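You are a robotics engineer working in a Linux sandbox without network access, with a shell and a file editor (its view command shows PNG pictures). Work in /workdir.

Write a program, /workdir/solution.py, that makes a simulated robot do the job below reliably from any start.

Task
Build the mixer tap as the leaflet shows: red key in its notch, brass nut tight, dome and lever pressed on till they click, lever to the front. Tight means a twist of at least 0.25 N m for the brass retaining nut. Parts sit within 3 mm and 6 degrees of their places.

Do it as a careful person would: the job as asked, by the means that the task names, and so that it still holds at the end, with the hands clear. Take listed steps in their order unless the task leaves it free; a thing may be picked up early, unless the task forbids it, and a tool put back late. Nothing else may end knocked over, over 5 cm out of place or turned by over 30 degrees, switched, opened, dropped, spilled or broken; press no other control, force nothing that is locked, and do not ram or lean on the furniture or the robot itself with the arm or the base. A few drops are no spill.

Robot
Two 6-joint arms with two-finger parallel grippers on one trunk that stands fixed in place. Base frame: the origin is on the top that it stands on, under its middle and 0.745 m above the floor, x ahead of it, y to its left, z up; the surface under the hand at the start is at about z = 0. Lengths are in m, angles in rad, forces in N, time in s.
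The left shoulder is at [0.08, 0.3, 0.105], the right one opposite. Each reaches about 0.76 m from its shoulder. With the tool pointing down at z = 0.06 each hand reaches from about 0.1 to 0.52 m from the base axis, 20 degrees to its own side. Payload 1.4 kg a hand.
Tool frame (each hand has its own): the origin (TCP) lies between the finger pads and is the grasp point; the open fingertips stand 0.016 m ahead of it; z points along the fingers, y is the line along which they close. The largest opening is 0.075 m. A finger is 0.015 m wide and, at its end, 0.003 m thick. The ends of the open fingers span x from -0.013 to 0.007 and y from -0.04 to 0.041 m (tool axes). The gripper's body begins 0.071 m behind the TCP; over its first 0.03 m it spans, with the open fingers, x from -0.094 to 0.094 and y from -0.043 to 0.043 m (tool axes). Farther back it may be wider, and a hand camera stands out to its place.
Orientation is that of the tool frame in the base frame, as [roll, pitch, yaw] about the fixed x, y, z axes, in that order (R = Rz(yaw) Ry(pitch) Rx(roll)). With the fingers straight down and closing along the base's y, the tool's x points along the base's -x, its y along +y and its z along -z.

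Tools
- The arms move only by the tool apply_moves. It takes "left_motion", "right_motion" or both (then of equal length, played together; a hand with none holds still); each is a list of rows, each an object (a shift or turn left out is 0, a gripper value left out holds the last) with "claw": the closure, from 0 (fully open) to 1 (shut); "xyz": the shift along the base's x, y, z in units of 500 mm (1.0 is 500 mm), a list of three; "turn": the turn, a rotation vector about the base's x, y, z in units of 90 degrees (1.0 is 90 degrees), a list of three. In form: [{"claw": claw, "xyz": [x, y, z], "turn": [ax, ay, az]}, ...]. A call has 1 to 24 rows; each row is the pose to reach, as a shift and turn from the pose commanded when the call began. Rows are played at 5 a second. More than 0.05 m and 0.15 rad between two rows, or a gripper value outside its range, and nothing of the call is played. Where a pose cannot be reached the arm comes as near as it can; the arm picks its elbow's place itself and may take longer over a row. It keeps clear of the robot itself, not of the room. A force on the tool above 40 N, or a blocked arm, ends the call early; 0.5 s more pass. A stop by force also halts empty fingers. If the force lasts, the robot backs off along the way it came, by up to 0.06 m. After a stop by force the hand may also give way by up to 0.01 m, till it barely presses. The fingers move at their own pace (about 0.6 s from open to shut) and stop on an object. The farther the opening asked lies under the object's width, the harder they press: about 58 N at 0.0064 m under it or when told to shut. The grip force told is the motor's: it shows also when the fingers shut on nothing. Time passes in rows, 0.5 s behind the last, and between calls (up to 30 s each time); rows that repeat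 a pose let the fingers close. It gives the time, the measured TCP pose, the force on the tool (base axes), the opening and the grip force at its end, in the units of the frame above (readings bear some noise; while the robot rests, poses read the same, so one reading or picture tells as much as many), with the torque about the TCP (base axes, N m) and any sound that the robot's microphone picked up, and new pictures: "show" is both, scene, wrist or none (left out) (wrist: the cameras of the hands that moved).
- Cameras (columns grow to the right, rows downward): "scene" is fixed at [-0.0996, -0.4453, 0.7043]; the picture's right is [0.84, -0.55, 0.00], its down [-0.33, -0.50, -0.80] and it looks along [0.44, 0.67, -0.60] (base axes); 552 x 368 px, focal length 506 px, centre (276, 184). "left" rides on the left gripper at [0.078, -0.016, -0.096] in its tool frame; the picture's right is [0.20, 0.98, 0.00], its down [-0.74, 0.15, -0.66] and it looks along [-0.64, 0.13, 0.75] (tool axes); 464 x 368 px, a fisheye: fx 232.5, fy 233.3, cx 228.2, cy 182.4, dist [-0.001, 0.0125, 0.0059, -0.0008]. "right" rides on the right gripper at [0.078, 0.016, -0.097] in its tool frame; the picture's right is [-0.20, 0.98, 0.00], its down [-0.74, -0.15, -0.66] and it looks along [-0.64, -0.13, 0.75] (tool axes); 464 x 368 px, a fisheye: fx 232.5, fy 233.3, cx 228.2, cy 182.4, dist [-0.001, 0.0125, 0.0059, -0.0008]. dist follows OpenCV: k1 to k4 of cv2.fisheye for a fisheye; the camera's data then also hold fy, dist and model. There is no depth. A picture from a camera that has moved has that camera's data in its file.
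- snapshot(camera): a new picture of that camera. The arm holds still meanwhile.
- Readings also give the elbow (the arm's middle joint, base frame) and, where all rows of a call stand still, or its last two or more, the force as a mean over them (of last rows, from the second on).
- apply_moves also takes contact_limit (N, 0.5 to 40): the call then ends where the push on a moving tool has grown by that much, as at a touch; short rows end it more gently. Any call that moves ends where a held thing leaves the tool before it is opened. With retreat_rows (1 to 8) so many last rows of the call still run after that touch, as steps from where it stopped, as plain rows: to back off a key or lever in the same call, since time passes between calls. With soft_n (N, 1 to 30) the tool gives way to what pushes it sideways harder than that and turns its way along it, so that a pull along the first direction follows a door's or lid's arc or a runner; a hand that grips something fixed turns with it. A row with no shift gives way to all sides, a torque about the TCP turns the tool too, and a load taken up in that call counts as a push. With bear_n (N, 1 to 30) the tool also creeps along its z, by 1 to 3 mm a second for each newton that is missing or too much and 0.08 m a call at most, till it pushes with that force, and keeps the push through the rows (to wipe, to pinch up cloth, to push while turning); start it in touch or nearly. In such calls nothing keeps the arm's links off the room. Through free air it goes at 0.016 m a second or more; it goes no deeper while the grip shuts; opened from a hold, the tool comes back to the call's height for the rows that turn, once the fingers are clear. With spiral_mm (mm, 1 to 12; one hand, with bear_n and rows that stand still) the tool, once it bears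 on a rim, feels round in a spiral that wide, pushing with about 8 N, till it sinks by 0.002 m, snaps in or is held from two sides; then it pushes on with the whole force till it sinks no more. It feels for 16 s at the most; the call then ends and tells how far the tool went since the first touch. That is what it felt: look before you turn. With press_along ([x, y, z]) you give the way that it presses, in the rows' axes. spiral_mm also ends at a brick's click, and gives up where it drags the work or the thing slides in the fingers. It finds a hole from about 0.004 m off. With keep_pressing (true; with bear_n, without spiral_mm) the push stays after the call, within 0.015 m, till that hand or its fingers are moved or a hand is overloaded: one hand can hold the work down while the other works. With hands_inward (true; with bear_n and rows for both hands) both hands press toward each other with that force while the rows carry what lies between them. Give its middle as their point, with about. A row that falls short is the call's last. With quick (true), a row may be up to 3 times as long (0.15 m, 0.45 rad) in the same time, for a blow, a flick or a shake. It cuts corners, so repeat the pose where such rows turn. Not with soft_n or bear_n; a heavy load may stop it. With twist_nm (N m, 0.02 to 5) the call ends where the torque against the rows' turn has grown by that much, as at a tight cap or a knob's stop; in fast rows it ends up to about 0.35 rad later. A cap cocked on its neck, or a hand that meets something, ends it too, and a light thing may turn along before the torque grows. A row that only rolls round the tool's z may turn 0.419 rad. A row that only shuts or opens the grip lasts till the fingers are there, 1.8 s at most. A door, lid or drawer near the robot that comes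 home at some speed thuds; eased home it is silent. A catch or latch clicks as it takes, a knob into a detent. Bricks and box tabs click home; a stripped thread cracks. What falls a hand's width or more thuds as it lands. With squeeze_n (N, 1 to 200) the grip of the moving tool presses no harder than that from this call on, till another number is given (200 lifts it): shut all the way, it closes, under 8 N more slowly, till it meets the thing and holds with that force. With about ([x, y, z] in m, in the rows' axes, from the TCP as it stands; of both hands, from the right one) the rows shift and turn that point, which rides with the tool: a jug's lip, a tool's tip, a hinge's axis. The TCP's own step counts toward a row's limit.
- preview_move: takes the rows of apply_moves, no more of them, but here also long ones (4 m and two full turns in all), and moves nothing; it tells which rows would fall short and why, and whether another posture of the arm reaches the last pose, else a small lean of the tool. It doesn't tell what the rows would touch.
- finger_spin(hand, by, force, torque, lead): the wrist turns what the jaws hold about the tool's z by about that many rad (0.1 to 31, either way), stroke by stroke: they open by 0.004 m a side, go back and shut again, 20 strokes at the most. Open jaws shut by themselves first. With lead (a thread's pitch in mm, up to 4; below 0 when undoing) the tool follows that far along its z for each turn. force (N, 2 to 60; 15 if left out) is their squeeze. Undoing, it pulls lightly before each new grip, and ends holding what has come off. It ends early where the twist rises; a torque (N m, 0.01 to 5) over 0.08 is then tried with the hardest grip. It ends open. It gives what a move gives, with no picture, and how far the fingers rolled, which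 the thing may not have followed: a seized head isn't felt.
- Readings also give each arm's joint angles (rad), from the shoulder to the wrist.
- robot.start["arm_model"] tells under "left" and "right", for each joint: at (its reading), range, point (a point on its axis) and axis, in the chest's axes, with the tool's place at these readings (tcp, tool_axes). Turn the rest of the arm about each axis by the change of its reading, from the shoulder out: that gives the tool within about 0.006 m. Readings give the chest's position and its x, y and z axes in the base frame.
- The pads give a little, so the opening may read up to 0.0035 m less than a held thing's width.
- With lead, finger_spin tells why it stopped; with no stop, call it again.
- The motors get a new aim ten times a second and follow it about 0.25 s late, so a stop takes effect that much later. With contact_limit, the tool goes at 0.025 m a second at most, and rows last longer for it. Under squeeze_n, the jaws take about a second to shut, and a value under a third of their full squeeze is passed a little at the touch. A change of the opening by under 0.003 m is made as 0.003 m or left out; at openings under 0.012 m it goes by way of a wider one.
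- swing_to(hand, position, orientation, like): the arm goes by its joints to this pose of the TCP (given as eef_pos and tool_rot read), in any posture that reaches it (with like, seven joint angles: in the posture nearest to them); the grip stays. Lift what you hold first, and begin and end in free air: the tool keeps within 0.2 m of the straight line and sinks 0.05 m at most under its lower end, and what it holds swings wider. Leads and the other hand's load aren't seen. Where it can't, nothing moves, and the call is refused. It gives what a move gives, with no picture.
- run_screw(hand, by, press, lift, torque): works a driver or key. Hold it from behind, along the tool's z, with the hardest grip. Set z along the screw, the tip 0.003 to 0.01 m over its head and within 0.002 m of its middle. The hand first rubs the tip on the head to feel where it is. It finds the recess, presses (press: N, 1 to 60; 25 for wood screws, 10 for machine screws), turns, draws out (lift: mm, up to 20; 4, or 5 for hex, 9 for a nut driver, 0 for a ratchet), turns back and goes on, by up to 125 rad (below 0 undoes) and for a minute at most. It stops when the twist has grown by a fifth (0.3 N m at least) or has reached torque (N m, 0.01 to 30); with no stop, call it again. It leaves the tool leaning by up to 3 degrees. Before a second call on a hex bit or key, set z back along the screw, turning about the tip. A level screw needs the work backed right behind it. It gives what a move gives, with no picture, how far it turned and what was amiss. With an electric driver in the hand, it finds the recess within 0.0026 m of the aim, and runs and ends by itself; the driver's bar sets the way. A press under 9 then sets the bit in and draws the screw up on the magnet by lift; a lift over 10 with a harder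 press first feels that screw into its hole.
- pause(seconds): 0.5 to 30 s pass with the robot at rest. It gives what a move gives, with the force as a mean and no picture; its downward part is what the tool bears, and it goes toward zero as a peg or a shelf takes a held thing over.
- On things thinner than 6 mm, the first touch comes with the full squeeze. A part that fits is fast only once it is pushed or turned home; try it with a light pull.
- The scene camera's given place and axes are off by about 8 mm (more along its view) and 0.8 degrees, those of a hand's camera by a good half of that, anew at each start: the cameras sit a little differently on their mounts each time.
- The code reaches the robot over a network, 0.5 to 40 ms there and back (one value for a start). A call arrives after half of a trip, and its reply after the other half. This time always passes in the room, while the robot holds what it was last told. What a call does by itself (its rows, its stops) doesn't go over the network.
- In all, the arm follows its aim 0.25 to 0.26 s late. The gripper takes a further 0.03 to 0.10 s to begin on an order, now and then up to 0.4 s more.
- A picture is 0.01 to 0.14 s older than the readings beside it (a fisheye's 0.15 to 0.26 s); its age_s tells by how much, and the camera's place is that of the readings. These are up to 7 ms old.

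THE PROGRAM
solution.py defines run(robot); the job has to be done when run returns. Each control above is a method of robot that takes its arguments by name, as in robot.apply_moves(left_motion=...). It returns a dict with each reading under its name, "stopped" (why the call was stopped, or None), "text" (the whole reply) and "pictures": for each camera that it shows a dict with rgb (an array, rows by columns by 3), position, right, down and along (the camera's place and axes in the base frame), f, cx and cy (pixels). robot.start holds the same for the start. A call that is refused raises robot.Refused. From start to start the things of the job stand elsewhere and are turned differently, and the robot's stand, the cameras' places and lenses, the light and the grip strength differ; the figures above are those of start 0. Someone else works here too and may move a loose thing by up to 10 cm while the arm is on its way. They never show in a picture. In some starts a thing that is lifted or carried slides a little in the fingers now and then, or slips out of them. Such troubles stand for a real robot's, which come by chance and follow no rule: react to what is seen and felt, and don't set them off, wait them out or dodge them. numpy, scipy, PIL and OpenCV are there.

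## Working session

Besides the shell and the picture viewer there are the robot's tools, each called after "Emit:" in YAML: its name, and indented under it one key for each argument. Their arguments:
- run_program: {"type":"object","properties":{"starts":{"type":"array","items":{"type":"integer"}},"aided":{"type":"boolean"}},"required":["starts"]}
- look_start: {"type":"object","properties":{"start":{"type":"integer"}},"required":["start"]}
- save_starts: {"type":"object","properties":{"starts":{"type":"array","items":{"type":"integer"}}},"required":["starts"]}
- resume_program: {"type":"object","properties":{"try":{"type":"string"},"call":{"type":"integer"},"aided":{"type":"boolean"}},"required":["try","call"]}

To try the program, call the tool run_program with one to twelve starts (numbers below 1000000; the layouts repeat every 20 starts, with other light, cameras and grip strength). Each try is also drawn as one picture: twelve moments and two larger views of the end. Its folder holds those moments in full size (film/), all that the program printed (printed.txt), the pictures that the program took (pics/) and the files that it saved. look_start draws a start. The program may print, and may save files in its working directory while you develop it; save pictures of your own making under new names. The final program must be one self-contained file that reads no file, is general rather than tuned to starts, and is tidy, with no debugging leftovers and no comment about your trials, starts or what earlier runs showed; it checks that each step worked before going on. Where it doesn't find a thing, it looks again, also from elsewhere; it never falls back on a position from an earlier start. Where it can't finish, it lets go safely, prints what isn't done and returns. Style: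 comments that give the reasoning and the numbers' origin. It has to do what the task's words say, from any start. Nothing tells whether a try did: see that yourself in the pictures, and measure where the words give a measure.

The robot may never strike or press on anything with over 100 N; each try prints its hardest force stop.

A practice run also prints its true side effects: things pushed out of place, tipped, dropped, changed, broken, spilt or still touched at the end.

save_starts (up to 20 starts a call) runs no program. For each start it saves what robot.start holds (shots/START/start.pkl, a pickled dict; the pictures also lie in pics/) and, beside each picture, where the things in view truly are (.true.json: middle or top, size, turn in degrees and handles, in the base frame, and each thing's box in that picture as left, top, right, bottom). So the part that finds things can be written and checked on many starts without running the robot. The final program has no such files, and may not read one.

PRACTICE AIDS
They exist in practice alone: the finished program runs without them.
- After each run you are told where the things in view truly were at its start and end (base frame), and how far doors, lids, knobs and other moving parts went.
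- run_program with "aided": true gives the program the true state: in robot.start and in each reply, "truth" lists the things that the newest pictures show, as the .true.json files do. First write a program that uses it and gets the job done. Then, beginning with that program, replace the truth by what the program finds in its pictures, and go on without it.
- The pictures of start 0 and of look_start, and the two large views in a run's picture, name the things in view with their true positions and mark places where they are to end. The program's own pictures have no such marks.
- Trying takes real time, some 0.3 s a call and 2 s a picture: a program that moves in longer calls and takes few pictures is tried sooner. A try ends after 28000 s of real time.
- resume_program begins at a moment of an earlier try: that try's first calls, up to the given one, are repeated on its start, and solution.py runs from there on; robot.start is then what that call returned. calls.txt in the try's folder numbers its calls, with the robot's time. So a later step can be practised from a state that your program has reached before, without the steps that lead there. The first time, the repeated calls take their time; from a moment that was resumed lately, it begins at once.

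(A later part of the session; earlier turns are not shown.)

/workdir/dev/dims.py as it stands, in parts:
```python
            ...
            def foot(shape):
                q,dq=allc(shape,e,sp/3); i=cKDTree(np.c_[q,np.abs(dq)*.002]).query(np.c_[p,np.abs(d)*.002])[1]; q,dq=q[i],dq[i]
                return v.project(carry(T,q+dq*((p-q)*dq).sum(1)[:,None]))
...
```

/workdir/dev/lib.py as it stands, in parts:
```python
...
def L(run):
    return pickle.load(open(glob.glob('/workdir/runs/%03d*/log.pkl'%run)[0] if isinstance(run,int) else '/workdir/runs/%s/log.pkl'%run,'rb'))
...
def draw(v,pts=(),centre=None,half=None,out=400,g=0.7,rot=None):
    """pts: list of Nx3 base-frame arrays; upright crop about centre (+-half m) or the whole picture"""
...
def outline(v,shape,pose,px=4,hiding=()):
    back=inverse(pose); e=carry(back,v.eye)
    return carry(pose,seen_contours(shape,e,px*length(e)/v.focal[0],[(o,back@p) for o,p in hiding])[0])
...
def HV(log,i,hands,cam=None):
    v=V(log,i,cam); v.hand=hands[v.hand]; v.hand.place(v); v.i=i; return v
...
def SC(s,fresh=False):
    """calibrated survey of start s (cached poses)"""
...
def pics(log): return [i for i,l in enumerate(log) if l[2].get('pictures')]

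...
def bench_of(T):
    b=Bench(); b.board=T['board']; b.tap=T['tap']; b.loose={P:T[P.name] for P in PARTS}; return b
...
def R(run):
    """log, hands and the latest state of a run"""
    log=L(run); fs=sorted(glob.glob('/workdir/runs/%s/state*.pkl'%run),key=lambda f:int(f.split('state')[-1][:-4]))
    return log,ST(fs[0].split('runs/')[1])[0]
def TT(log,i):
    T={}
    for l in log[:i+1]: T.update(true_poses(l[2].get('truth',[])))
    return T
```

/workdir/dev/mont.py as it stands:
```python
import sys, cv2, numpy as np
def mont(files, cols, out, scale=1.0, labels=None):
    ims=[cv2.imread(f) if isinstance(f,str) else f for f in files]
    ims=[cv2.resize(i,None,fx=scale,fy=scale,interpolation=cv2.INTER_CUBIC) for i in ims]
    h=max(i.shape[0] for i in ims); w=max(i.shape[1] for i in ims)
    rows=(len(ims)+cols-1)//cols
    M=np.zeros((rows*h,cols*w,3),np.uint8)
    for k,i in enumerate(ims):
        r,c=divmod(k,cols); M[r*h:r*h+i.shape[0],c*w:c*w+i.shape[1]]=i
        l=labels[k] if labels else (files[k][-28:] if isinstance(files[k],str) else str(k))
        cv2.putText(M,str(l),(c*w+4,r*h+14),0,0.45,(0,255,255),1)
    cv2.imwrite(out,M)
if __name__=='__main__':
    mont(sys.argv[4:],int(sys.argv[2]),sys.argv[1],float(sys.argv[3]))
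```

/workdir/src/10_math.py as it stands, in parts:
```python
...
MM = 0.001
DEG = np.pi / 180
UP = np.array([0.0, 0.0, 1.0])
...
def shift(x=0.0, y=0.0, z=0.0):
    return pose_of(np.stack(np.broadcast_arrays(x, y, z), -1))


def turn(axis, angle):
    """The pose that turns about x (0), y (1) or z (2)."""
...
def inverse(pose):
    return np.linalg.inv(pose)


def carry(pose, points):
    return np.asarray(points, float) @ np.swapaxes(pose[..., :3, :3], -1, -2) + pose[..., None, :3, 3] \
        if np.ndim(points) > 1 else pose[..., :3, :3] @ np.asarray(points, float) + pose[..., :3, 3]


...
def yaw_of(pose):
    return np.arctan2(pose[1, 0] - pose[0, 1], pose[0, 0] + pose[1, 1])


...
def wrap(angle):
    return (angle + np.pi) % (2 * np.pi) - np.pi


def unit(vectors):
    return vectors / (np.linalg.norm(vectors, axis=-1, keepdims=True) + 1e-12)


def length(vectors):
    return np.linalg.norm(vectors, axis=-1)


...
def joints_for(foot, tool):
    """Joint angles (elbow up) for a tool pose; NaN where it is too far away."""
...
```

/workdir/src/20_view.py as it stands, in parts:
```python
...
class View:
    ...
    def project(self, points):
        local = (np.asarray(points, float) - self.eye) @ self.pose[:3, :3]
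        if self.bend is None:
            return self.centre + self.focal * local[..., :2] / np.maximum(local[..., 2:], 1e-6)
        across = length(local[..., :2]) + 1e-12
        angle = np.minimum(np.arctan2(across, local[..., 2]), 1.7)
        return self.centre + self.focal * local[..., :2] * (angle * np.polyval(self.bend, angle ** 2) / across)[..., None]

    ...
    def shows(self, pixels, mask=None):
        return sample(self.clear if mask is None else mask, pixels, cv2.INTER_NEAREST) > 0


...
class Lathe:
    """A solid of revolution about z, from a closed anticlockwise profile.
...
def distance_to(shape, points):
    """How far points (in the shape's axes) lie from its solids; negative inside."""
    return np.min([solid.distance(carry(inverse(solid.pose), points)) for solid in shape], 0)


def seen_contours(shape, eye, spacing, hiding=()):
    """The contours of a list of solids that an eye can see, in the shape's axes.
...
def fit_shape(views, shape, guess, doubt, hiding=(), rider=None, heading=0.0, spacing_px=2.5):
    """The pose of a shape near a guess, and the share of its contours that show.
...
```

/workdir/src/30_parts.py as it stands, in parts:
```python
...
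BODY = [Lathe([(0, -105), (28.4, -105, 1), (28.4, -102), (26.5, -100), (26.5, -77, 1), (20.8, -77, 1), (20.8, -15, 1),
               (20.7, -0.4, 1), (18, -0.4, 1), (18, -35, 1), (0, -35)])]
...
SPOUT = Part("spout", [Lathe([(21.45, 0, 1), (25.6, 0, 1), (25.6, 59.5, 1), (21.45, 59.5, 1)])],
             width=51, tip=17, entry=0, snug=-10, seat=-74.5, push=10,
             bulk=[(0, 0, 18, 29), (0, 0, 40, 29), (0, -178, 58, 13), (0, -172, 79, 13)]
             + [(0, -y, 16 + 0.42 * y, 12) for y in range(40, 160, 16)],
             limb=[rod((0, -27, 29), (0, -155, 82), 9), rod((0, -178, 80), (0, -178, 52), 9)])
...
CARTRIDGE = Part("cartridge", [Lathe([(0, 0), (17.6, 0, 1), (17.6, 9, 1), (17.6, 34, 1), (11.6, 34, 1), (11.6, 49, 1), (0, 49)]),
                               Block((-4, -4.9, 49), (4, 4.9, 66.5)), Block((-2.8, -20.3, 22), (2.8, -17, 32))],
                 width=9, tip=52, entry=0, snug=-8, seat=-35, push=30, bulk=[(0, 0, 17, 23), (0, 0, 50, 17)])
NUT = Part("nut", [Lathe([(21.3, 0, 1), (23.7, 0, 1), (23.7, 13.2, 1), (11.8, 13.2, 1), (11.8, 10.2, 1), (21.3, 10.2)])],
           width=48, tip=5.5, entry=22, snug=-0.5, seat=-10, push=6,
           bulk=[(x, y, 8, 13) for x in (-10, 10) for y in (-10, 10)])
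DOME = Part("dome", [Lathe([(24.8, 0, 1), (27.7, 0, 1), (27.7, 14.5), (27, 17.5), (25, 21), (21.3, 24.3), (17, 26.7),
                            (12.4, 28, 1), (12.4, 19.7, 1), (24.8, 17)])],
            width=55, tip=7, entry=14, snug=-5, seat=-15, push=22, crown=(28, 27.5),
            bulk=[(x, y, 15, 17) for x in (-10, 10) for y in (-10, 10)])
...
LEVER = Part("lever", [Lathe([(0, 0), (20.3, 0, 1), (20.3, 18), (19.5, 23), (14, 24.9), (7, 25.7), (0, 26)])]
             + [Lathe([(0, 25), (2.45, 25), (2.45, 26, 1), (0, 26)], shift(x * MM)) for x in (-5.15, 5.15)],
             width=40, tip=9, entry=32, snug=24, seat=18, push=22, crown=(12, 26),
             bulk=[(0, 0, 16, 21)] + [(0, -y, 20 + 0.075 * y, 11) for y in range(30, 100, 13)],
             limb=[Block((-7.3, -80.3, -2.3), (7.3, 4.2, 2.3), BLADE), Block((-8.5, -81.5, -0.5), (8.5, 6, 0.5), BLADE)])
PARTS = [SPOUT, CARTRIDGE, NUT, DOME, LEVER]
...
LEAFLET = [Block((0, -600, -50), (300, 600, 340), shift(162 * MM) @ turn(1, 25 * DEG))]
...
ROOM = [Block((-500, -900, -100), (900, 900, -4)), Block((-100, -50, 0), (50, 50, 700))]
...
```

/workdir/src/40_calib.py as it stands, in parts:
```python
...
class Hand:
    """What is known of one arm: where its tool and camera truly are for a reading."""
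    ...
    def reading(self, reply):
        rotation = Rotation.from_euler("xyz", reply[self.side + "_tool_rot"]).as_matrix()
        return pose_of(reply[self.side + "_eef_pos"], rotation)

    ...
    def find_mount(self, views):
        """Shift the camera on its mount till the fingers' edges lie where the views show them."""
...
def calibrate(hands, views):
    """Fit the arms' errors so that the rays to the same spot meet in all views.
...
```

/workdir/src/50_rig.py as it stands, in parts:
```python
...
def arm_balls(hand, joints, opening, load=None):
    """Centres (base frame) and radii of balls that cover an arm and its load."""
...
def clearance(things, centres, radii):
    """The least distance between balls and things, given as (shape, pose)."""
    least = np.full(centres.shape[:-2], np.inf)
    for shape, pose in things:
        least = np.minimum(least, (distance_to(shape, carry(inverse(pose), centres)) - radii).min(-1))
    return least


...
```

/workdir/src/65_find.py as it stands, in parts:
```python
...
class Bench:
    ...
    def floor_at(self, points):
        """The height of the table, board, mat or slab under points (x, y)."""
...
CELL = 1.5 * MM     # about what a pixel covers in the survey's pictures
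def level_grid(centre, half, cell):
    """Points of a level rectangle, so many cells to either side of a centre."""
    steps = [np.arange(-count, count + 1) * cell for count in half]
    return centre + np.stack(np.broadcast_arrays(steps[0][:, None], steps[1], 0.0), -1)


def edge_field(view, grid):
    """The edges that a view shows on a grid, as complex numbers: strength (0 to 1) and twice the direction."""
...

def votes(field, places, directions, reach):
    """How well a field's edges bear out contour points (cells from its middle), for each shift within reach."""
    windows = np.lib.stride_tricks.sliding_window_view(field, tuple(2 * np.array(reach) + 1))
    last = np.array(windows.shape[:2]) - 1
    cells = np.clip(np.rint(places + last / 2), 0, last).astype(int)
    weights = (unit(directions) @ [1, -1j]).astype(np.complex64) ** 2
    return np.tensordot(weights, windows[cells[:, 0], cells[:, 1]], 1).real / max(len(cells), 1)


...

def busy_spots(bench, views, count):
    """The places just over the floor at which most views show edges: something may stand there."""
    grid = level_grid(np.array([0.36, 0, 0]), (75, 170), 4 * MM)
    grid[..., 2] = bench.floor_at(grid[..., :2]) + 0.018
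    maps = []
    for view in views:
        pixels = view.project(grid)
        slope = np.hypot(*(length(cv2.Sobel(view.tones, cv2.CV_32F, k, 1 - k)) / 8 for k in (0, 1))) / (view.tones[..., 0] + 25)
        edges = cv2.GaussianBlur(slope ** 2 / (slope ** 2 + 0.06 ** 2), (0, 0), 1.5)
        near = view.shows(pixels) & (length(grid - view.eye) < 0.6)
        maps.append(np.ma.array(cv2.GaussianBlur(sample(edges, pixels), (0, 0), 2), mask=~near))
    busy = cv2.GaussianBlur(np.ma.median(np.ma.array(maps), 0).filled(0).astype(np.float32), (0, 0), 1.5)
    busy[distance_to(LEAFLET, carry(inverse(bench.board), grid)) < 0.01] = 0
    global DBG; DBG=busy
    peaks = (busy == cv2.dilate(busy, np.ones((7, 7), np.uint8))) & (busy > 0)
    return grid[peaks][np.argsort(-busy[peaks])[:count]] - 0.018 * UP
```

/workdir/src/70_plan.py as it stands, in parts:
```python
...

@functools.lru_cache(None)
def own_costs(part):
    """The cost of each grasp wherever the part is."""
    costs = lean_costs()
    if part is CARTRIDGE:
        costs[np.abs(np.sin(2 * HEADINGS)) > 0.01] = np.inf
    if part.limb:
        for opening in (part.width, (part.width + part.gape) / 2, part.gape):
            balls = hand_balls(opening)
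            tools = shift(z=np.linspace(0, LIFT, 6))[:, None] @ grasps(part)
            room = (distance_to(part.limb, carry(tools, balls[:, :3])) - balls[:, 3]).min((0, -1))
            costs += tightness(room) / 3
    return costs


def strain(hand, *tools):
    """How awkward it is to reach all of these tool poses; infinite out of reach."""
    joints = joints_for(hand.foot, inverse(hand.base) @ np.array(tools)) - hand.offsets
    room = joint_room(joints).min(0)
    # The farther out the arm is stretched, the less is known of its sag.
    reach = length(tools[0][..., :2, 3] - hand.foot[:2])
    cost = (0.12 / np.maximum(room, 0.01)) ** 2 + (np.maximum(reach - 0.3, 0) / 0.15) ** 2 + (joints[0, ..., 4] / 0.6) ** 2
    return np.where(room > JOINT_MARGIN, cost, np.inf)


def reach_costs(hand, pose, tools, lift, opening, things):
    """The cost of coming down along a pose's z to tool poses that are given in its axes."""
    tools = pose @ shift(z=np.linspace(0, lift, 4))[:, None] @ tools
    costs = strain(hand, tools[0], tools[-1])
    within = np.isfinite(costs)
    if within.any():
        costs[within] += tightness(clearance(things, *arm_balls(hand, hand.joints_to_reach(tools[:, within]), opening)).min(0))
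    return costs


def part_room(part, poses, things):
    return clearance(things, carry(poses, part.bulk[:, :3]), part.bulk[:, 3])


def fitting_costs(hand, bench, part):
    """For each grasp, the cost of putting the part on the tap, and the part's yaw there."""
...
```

View /workdir/viz/a.png

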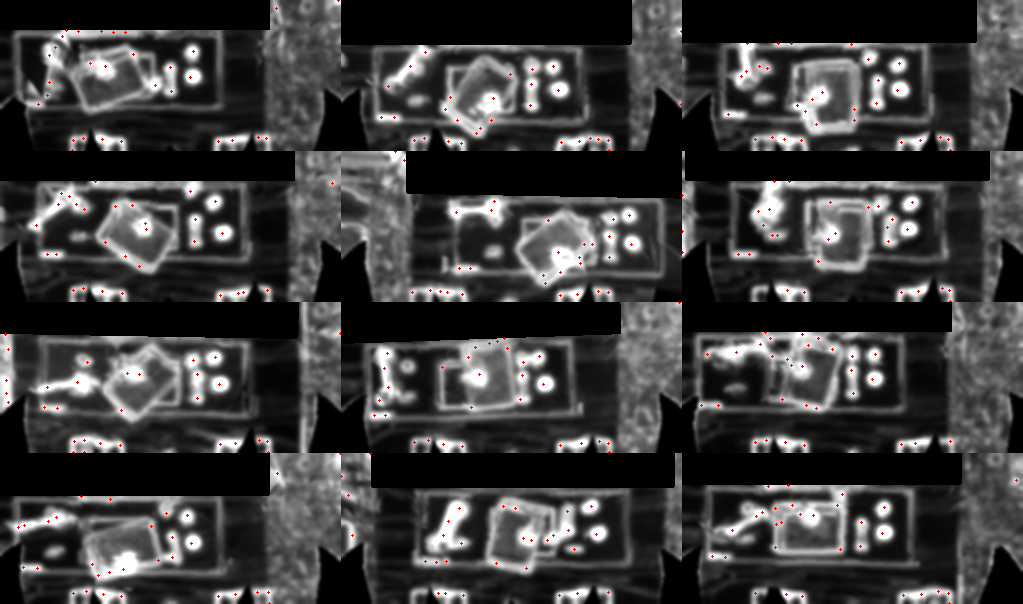

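```bash
cd /workdir && python3 - <<'E'
s=open('/workdir/src/65_find.py').read()
i=s.index('def busy_spots')
s=s[:i]+'''@functools.lru_cache(None)
def outline_from(part, direction):
    return seen_contours(part.shape, 0.3 * unit(np.array(direction, float)) + 0.02 * UP, 4 * MM)


class Search:
    """Looks for parts in a set of views, by the edges that these show on one level."""

    CENTRE, HALF = np.array([0.36, 0, 0]), (320, 560)

    def __init__(self, bench, views, level):
        self.bench, self.views, self.level = bench, views, level
        self.grid = level_grid(self.CENTRE + level * UP, self.HALF, CELL)
        fields, shown = zip(*(edge_field(view, self.grid) for view in views))
        self.fields = [blurred(field, 1) for field in fields]
        busy = np.ma.array([cv2.GaussianBlur(np.abs(field) ** 2, (0, 0), 6)[::3, ::3] for field in fields],
                           mask=np.array(shown)[:, ::3, ::3] == 0)
        self.busy = np.ma.median(busy, 0).filled(0)

    def spots(self, count):
        """The places on the floor over which most views show edges, the busiest first."""
        grid, busy = self.grid[::3, ::3], self.busy.copy()
        busy[distance_to(LEAFLET + ROOM[1:] + BODY_AT(self.bench), carry(inverse(self.bench.board), grid)) < 0.01] = 0
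        for _ in range(count):
            spot = grid[np.unravel_index(busy.argmax(), busy.shape)][:2]
            busy[np.abs(grid[..., :2] - spot).max(-1) < 0.02] = 0
            yield spot

    def best_near(self, part, poses, reach):
        """Of these poses, each shifted on the level within reach, the one that the edges bear out best."""
        middle = poses[:, :3, 3].mean(0)
        # Near and steep views show most.
        ranks = [length(view.eye - middle) ** 2 / (view.eye - middle)[2] + (not view.shows(view.project(middle))) for view in self.views]
        scores = np.zeros((len(poses), 2 * reach + 1, 2 * reach + 1))
        for k in np.argsort(ranks)[:5]:
            eye = self.views[k].eye
            for score, pose, own in zip(scores, poses, carry(inverse(poses), eye)):
                points, directions = outline_from(part, tuple(np.rint(4 * unit(own - 0.02 * UP)).astype(int)))
                ends = carry(pose, np.array([points, points + MM * directions])) - eye
                ends = (eye + ends * (self.level - eye[2]) / ends[..., 2:] - self.CENTRE)[..., :2] / CELL
                score += votes(self.fields[k], ends[0], ends[1] - ends[0], (reach, reach)) / 5
        k, i, j = np.unravel_index(scores.argmax(), scores.shape)
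        return scores.max(), shift((i - reach) * CELL, (j - reach) * CELL) @ poses[k]
'''
s=s.replace("busy[distance_to(LEAFLET + ROOM[1:] + BODY_AT(self.bench), carry(inverse(self.bench.board), grid)) < 0.01] = 0",
"busy[(clearance([(LEAFLET, self.bench.board), (BODY, self.bench.tap)], grid[..., None, :], 0.01) < 0) | (grid[..., 0] < 0.13)] = 0")
s=s.replace('''def votes(''','''def blurred(field, cells):
    return cv2.GaussianBlur(field.real, (0, 0), cells) + 1j * cv2.GaussianBlur(field.imag, (0, 0), cells)


def votes(''')
open('/workdir/src/65_find.py','w').write(s)
E
cat > /tmp/a.py <<'E'
exec(open('/workdir/dev/lib.py').read())
ST_={SPOUT:[shift(0,0.016,0.007)@turn(0,16*DEG)],CARTRIDGE:[np.eye(4)],NUT:[np.eye(4)],DOME:[np.eye(4)],LEVER:[np.eye(4)]}
for s in map(int,sys.argv[1:]):
    hands,views,T,_=SC(s); b=bench_of(T); t=time.time()
    S1=Search(b,views,0.027); S2=Search(b,views,0.06); print('start',s,'%.1f'%(time.time()-t))
    for P in PARTS:
        t=time.time(); SS=S2 if P is SPOUT else S1; res=[]
        for sp in SS.spots(40):
            yaws={SPOUT:np.arange(0,360,4),LEVER:np.arange(0,360,6),CARTRIDGE:np.arange(0,360,30)}.get(P,np.zeros(1))*DEG
            poses=(shift(*sp,float(b.floor_at(sp[None])[0]))@turn(2,yaws)[:,None]@np.array(ST_[P])).reshape(-1,4,4)
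            res.append(SS.best_near(P,poses,14))
        res.sort(key=lambda r:-r[0]); o=[]; last=[]
        for sc,p in res:
            if any(length(p[:2,3]-q[:2,3])<.01 for q in last): continue
            last.append(p); near=min(PARTS,key=lambda Q:length(T[Q.name][:2,3]-p[:2,3]))
            o.append('%.3f %s %d/%d'%(sc,near.name[:3],length(T[near.name][:2,3]-p[:2,3])/MM,wrap(yaw_of(p)-yaw_of(T[near.name]))/DEG*P.keyed))
            if len(o)==3: break
        print('  ',P.name[:5],' | '.join(o),'%.1f'%(time.time()-t))
E
export OMP_NUM_THREADS=1; python3 /tmp/a.py 0 1 2 3 > /tmp/o1 & python3 /tmp/a.py 4 5 8 11 > /tmp/o2; wait; cat /tmp/o1 /tmp/o2
```

```text
start 0 3.6
   spout 0.246 spo 16/-18 | 0.180 car 12/-88 | 0.176 nut 167/-86 3.6
   cartr 0.431 car 1/124 | 0.215 spo 203/-59 | 0.170 dom 4/-119 1.1
   nut 0.711 nut 2/0 | 0.338 dom 8/0 | 0.294 dom 3/0 0.3
   dome 0.356 dom 2/0 | 0.340 nut 4/0 | 0.196 spo 203/0 0.3
   lever 0.459 lev 1/0 | 0.319 car 249/81 | 0.299 car 73/153 3.6
start 1 3.6
   spout 0.439 spo 3/0 | 0.343 spo 11/-2 | 0.142 car 6/-1 3.0
   cartr 0.483 car 1/-180 | 0.217 lev 178/-119 | 0.173 lev 185/119 0.6
   nut 0.714 nut 1/0 | 0.308 dom 9/0 | 0.271 lev 186/0 0.3
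   dome 0.421 dom 0/0 | 0.323 nut 5/0 | 0.305 nut 8/0 0.3
   lever 0.465 lev 2/0 | 0.357 lev 113/-180 | 0.310 spo 55/2 2.7
start 2 3.5
   spout 0.514 spo 4/-2 | 0.207 spo 18/-2 | 0.161 car 58/7 3.2
   cartr 0.462 car 0/-171 | 0.193 lev 235/149 | 0.181 spo 12/25 0.6
   nut 0.736 nut 0/0 | 0.289 dom 12/0 | 0.279 dom 9/0 0.3
   dome 0.385 dom 0/0 | 0.376 nut 3/0 | 0.204 spo 83/0 0.3
   lever 0.435 lev 1/0 | 0.422 lev 111/-180 | 0.383 spo 28/-4 2.5
start 3 3.4
   spout 0.379 spo 3/2 | 0.161 spo 20/-2 | 0.158 nut 529/3 3.2
   cartr 0.449 car 1/162 | 0.206 lev 207/-119 | 0.197 spo 45/-127 0.6
   nut 0.697 nut 0/0 | 0.330 dom 9/0 | 0.304 car 6/0 0.3
   dome 0.375 dom 2/0 | 0.351 nut 6/0 | 0.238 car 6/0 0.3
   lever 0.383 lev 0/0 | 0.352 spo 178/178 | 0.348 spo 23/-2 2.4
start 4 3.7
   spout 0.443 spo 3/-1 | 0.211 spo 13/3 | 0.191 spo 211/175 3.7
   cartr 0.198 lev 220/-29 | 0.192 nut 1/-85 | 0.187 lev 216/-149 1.0
   nut 0.424 nut 6/0 | 0.225 dom 13/0 | 0.197 dom 1/0 0.3
   dome 0.286 nut 5/0 | 0.268 dom 7/0 | 0.158 car 20/0 0.4
   lever 0.394 spo 44/0 | 0.382 spo 153/175 | 0.366 spo 35/0 3.3
start 5 3.6
   spout 0.448 spo 5/-2 | 0.173 spo 176/-175 | 0.168 car 124/-52 3.0
   cartr 0.461 car 2/179 | 0.189 spo 219/71 | 0.188 car 226/-90 0.6
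   nut 0.608 nut 3/0 | 0.281 dom 2/0 | 0.272 dom 9/0 0.3
   dome 0.396 dom 1/0 | 0.315 nut 1/0 | 0.178 car 9/0 0.3
   lever 0.377 lev 1/0 | 0.370 spo 31/0 | 0.361 spo 170/-169 2.4
start 8 3.4
   spout 0.397 spo 0/0 | 0.264 spo 10/-4 | 0.211 spo 21/-4 3.4
   cartr 0.427 car 1/-180 | 0.197 lev 205/-150 | 0.175 lev 219/-180 0.8
   nut 0.712 nut 0/0 | 0.279 dom 7/0 | 0.264 dom 3/0 0.3
   dome 0.388 dom 0/0 | 0.333 nut 6/0 | 0.317 nut 4/0 0.3
   lever 0.515 lev 0/0 | 0.350 lev 171/162 | 0.340 lev 88/-12 2.8
start 11 3.4
   spout 0.459 spo 1/0 | 0.298 spo 16/-2 | 0.209 spo 49/-6 3.3
   cartr 0.325 car 1/36 | 0.200 car 155/36 | 0.170 spo 52/63 0.6
   nut 0.696 nut 1/0 | 0.308 dom 7/0 | 0.279 dom 5/0 0.3
   dome 0.377 dom 0/0 | 0.329 nut 3/0 | 0.322 nut 8/0 0.3
   lever 0.393 lev 2/0 | 0.390 spo 70/2 | 0.384 spo 43/2 2.4
```

```bash
cd /workdir && cat >> dev/lib.py <<'E'
def RS(run):
    """calibrated first survey of a full run (cached)"""
    import os
    log=L(run); idx=pics(log)[:13]; f='/workdir/dev/cache/%s.pkl'%run
    if not os.path.exists(f):
        hands={h:Hand(h,log[0][2]) for h in('left','right')}
        views=[HV(log,i,hands,h) for i in idx for h in log[i][2]['pictures'] if h!='scene']
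        q=[hd.find_mount([v for v in views if v.hand is hd]) for hd in hands.values()]; n=calibrate(list(hands.values()),views)
        pickle.dump(({k:h.__dict__ for k,h in hands.items()},[v.pose for v in views],q,n),open(f,'wb'))
    hd,poses,q,n=pickle.load(open(f,'rb'))
    hands={k:Hand(k,log[0][2]) for k in hd}
    for k in hd: hands[k].__dict__.update(hd[k])
    views=[HV(log,i,hands,h) for i in idx for h in log[i][2]['pictures'] if h!='scene']
    for v,p in zip(views,poses): v.pose=p; v.tool=p@inverse(v.hand.mount)
    return hands,views,TT(log,idx[-1]),(q,n)
def SS_(s): return SC(int(s)) if str(s).isdigit() else RS(s)
E
cat > /tmp/a.py <<'E'
exec(open('/workdir/dev/lib.py').read())
rows=[]
for s,P in (('4',CARTRIDGE),('026_start4',CARTRIDGE),('026_start4',LEVER),('2',CARTRIDGE),('2',LEVER),('11',CARTRIDGE)):
    hands,views,T,q=SS_(s); p=T[P.name]; c=carry(p,(0,-.03*(P is LEVER),.025)); print(s,q)
    ranks=[length(v.eye-c)**2/(v.eye-c)[2]+(not v.shows(v.project(c))) for v in views]; print(np.sort(ranks).round(2))
    rows.append(np.hstack([draw(views[k],[outline(views[k],P.shape,p,8)],c,.06,170) for k in np.argsort(ranks)[:7]]))
cv2.imwrite('viz/a.png',np.vstack(rows))
E
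OMP_NUM_THREADS=1 python3 /tmp/a.py
```

```text
4 ([np.float64(0.670880671872432), np.float64(0.7332430503897721)], 444)
[0.37 0.46 0.83 1.05 1.11 1.29 1.59 1.63 1.75 1.84 2.37 2.74 3.71 4.76]
026_start4 ([np.float64(0.6642829123040688), np.float64(0.7261118670017723)], 451)
[0.37 0.46 0.82 1.05 1.12 1.29 1.59 1.62 1.76 1.84 2.38 2.75 3.73 4.79]
026_start4 ([np.float64(0.6642829123040688), np.float64(0.7261118670017723)], 451)
[0.38 0.39 0.6  1.03 1.18 1.21 1.61 1.65 1.68 1.68 2.24 2.76 3.7  4.7 ]
2 ([np.float64(0.6757458175963372), np.float64(0.7169495552125993)], 536)
[0.48 0.49 0.52 0.56 0.61 0.77 0.82 1.41 1.44 1.53 1.76 1.91 2.37 2.87]
2 ([np.float64(0.6757458175963372), np.float64(0.7169495552125993)], 536)
[0.33 0.38 0.45 0.46 0.48 0.6  0.64 0.75 1.12 1.37 1.48 1.85 2.   2.89]
11 ([np.float64(0.66775153368748), np.float64(0.6005513155755041)], 595)
[0.41 0.49 0.54 0.66 0.71 0.76 0.84 0.92 1.48 1.57 1.76 1.88 2.53 2.98]
```

View /workdir/viz/a.png

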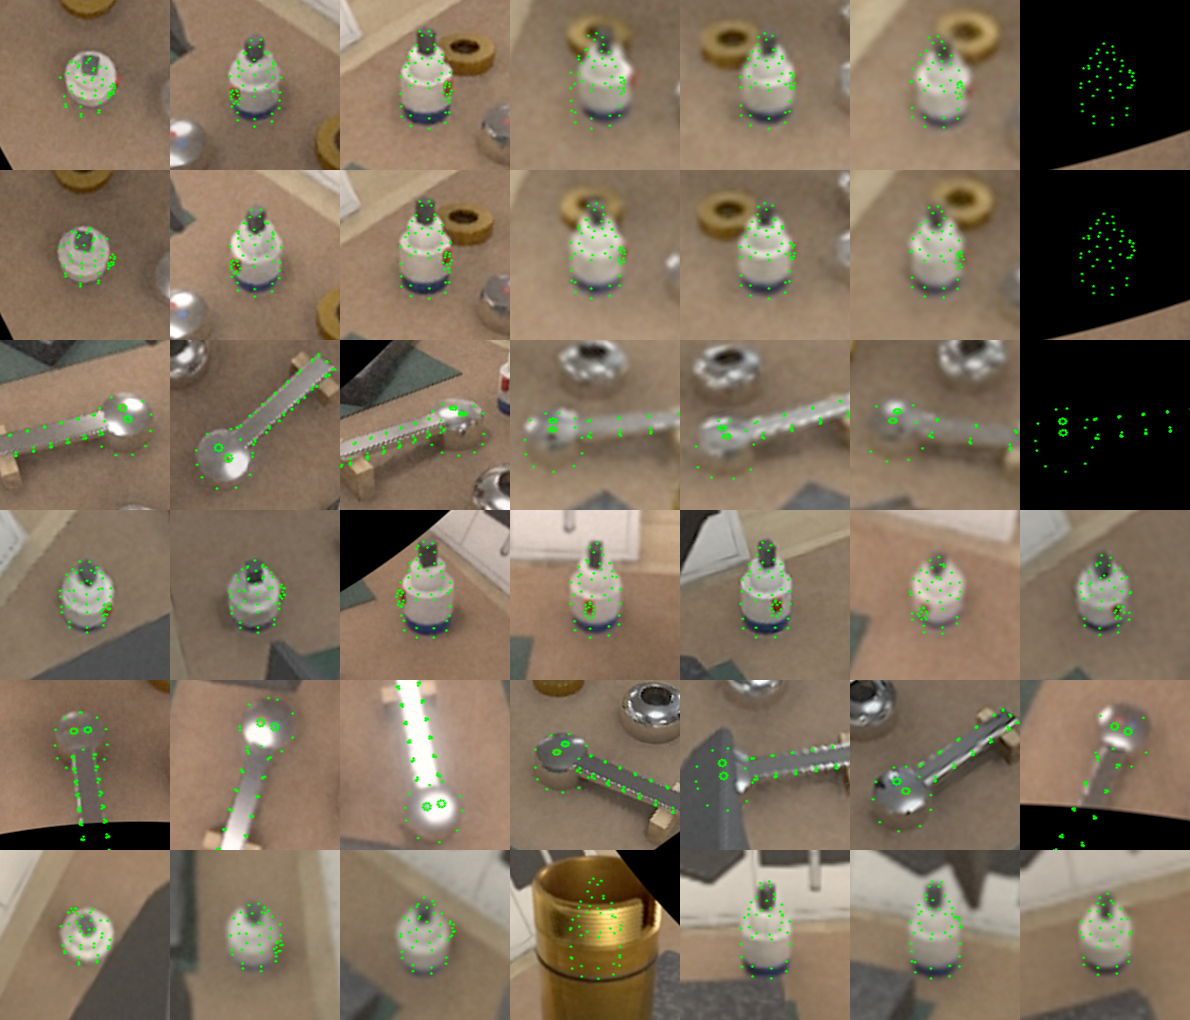

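```bash
cd /workdir && cat > /tmp/a.py <<'E'
exec(open('/workdir/dev/lib.py').read())
def near_views(views,c,n):
    ranks=[length(v.eye-c)**2/(v.eye-c)[2]+(not v.shows(v.project(c))) for v in views]
    return [views[k] for k in np.argsort(ranks)[:n]]
def sup(views,shape,p):
    return np.array([fit_shape([v],shape,p,[1.5*MM,1.5*MM,1.5*MM,0,0,0],rounds=2)[1] if 0 else fit_shape([v],shape,p,[1.5*MM,1.5*MM,1.5*MM,0,0,0])[1] for v in views])
for s in sys.argv[1:]:
    hands,views,T,_=SS_(s); o=[]
    def f(P,p,shape=None):
        vs=near_views(views,p[:3,3],3); q,a=fit_shape(vs,P.shape,p,[3*MM,3*MM,1*MM,0,0,2*DEG*P.keyed])
        return '%2d/%2d'%(100*a,100*sup(vs,shape or P.shape,q).mean())
    core=LEVER.shape[:3]
    print(s.ljust(12),'spo',f(SPOUT,T['spout'],SPOUT.shape[:1]),'car',f(CARTRIDGE,T['cartridge']),f(CARTRIDGE,T['nut']),'nut',f(NUT,T['nut']),f(NUT,T['dome']),'dom',f(DOME,T['dome']),f(DOME,T['nut']),f(DOME,T['lever']),f(DOME,T['board']@shift(.06,.25)),
      'lev',f(LEVER,T['lever'],core),f(LEVER,T['lever']@shift(0,-.111)@turn(2,np.pi),core))
E
export OMP_NUM_THREADS=1; python3 /tmp/a.py 0 1 2 3 5 6 7 8 9 026_start4 > /tmp/o1 & python3 /tmp/a.py 10 11 12 13 14 15 16 17 18 19 > /tmp/o2; wait; cat /tmp/o1 /tmp/o2
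```

```text
0            spo 37/39 car 40/41 17/19 nut 57/70 30/30 dom 35/41 26/29 21/23 17/20 lev 47/24 35/10
1            spo 37/45 car 59/62 16/17 nut 63/72 32/34 dom 42/48 26/25 20/21 19/20 lev 53/48 44/13
2            spo 43/60 car 50/63 14/16 nut 62/74 38/42 dom 41/49 24/25 17/25 16/17 lev 56/44 49/11
3            spo 38/39 car 49/52 16/17 nut 63/74 33/38 dom 39/47 23/27 18/21 15/16 lev 48/44 32/ 9
5            spo 41/47 car 43/54 18/19 nut 53/68 30/34 dom 41/44 23/26 17/18 18/20 lev 50/36 34/ 5
6            spo 38/47 car 56/59 12/15 nut 72/75 38/38 dom 44/46 20/22 19/20 17/18 lev 43/44 32/ 9
7            spo 39/46 car 48/63 14/16 nut 66/74 34/35 dom 49/57 27/29 20/24 14/16 lev 52/40 40/16
8            spo 34/34 car 56/59 15/17 nut 62/70 40/45 dom 44/49 24/24 19/22 17/18 lev 44/27 33/ 7
9            spo 39/39 car 50/60 18/19 nut 62/73 34/38 dom 39/49 24/26 16/17 18/22 lev 49/46 38/10
026_start4   spo 40/36 car 57/60 19/20 nut 73/75 41/45 dom 49/57 24/27 20/23 18/18 lev 54/43 31/ 7
10           spo 36/38 car 53/58 14/16 nut 67/72 41/42 dom 44/53 21/25 19/22 17/19 lev 57/45 40/ 3
11           spo 42/50 car 28/31 18/20 nut 45/76 27/34 dom 34/33 27/27 15/17 16/18 lev 48/44 33/ 7
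12           spo 35/39 car 46/57 14/14 nut 64/75 35/36 dom 44/47 25/26 21/27 15/16 lev 52/42 39/ 6
13           spo 45/56 car 52/56 17/18 nut 58/73 34/34 dom 43/49 23/25 21/26 18/19 lev 55/42 38/12
14           spo 39/45 car 51/51 14/15 nut 71/73 34/36 dom 50/51 20/23 17/18 14/15 lev 45/45 31/ 8
15           spo 50/51 car 54/58 13/15 nut 44/63 35/35 dom 51/54 22/22 17/18 16/19 lev 50/49 43/13
16           spo 40/33 car 44/54 18/20 nut 66/75 33/42 dom 44/49 23/24 16/18 13/15 lev 53/44 40/ 4
17           spo 43/42 car 40/52 18/20 nut 66/76 29/36 dom 40/49 25/27 17/21 18/20 lev 53/40 34/ 5
18           spo 47/51 car 46/65 18/20 nut 62/79 34/37 dom 41/55 25/26 23/27 13/14 lev 58/46 38/ 6
19           spo 33/33 car 45/42 16/18 nut 58/77 33/36 dom 51/62 22/24 21/25 15/16 lev 48/44 32/11
```

```bash
cd /workdir && cat > /tmp/a.py <<'E'
exec(open('/workdir/dev/lib.py').read())
import re
for run in ['026_start4','026_start1','026_start6','026_start10','026_start13','026_start18','023_start0','023_start2']:
    log,hands=R(run); worst=[]
    for i,l in enumerate(log):
        r=l[2]
        if i==0: continue
        for h in hands.values():
            if h.side+'_motion' not in l[1]: continue
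            j=joints_for(h.foot,h.reading(r)); c,rad=arm_balls(h,j,0.05)
            col=[Lathe([(0,0),(65,0),(65,150),(0,150)],shift(*h.foot[:2]))]
            d=(distance_to(col,c)-rad); 
            worst.append((round(d.min()*1000),i,"robot's body" in r['text'],int(d.argmin())))
    print(run,h.foot,sorted(worst)[:3],[w for w in worst if w[2]][:3])
E
OMP_NUM_THREADS=1 python3 /tmp/a.py
```

```text
026_start4 [ 0.06   -0.3    -0.0001] [(-12, 72, False, 35), (-12, 73, False, 35), (-12, 74, False, 35)] [(-12, 83, True, 35), (-12, 84, True, 35), (-12, 85, True, 35)]
026_start1 [ 0.0599 -0.3001  0.0001] [(65, 128, False, 35), (65, 129, False, 35), (65, 130, False, 35)] []
026_start6 [ 0.06   -0.3001  0.0001] [(122, 43, False, 36), (122, 45, False, 36), (123, 44, False, 36)] []
026_start10 [ 0.0601 -0.3001  0.    ] [(58, 195, False, 36), (58, 196, False, 36), (58, 197, False, 36)] []
026_start13 [ 0.06   -0.3001  0.    ] [(135, 165, False, 39), (135, 166, False, 39), (135, 167, False, 39)] []
026_start18 [ 0.06   -0.3001  0.    ] [(110, 89, False, 35), (110, 90, False, 35), (110, 91, False, 35)] []
023_start0 [ 0.0599 -0.3    -0.0001] [(122, 334, False, 35), (122, 335, False, 35), (122, 336, False, 35)] []
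023_start2 [ 0.0601 -0.3     0.0002] [(50, 322, False, 36), (50, 323, False, 36), (51, 313, False, 36)] []
```

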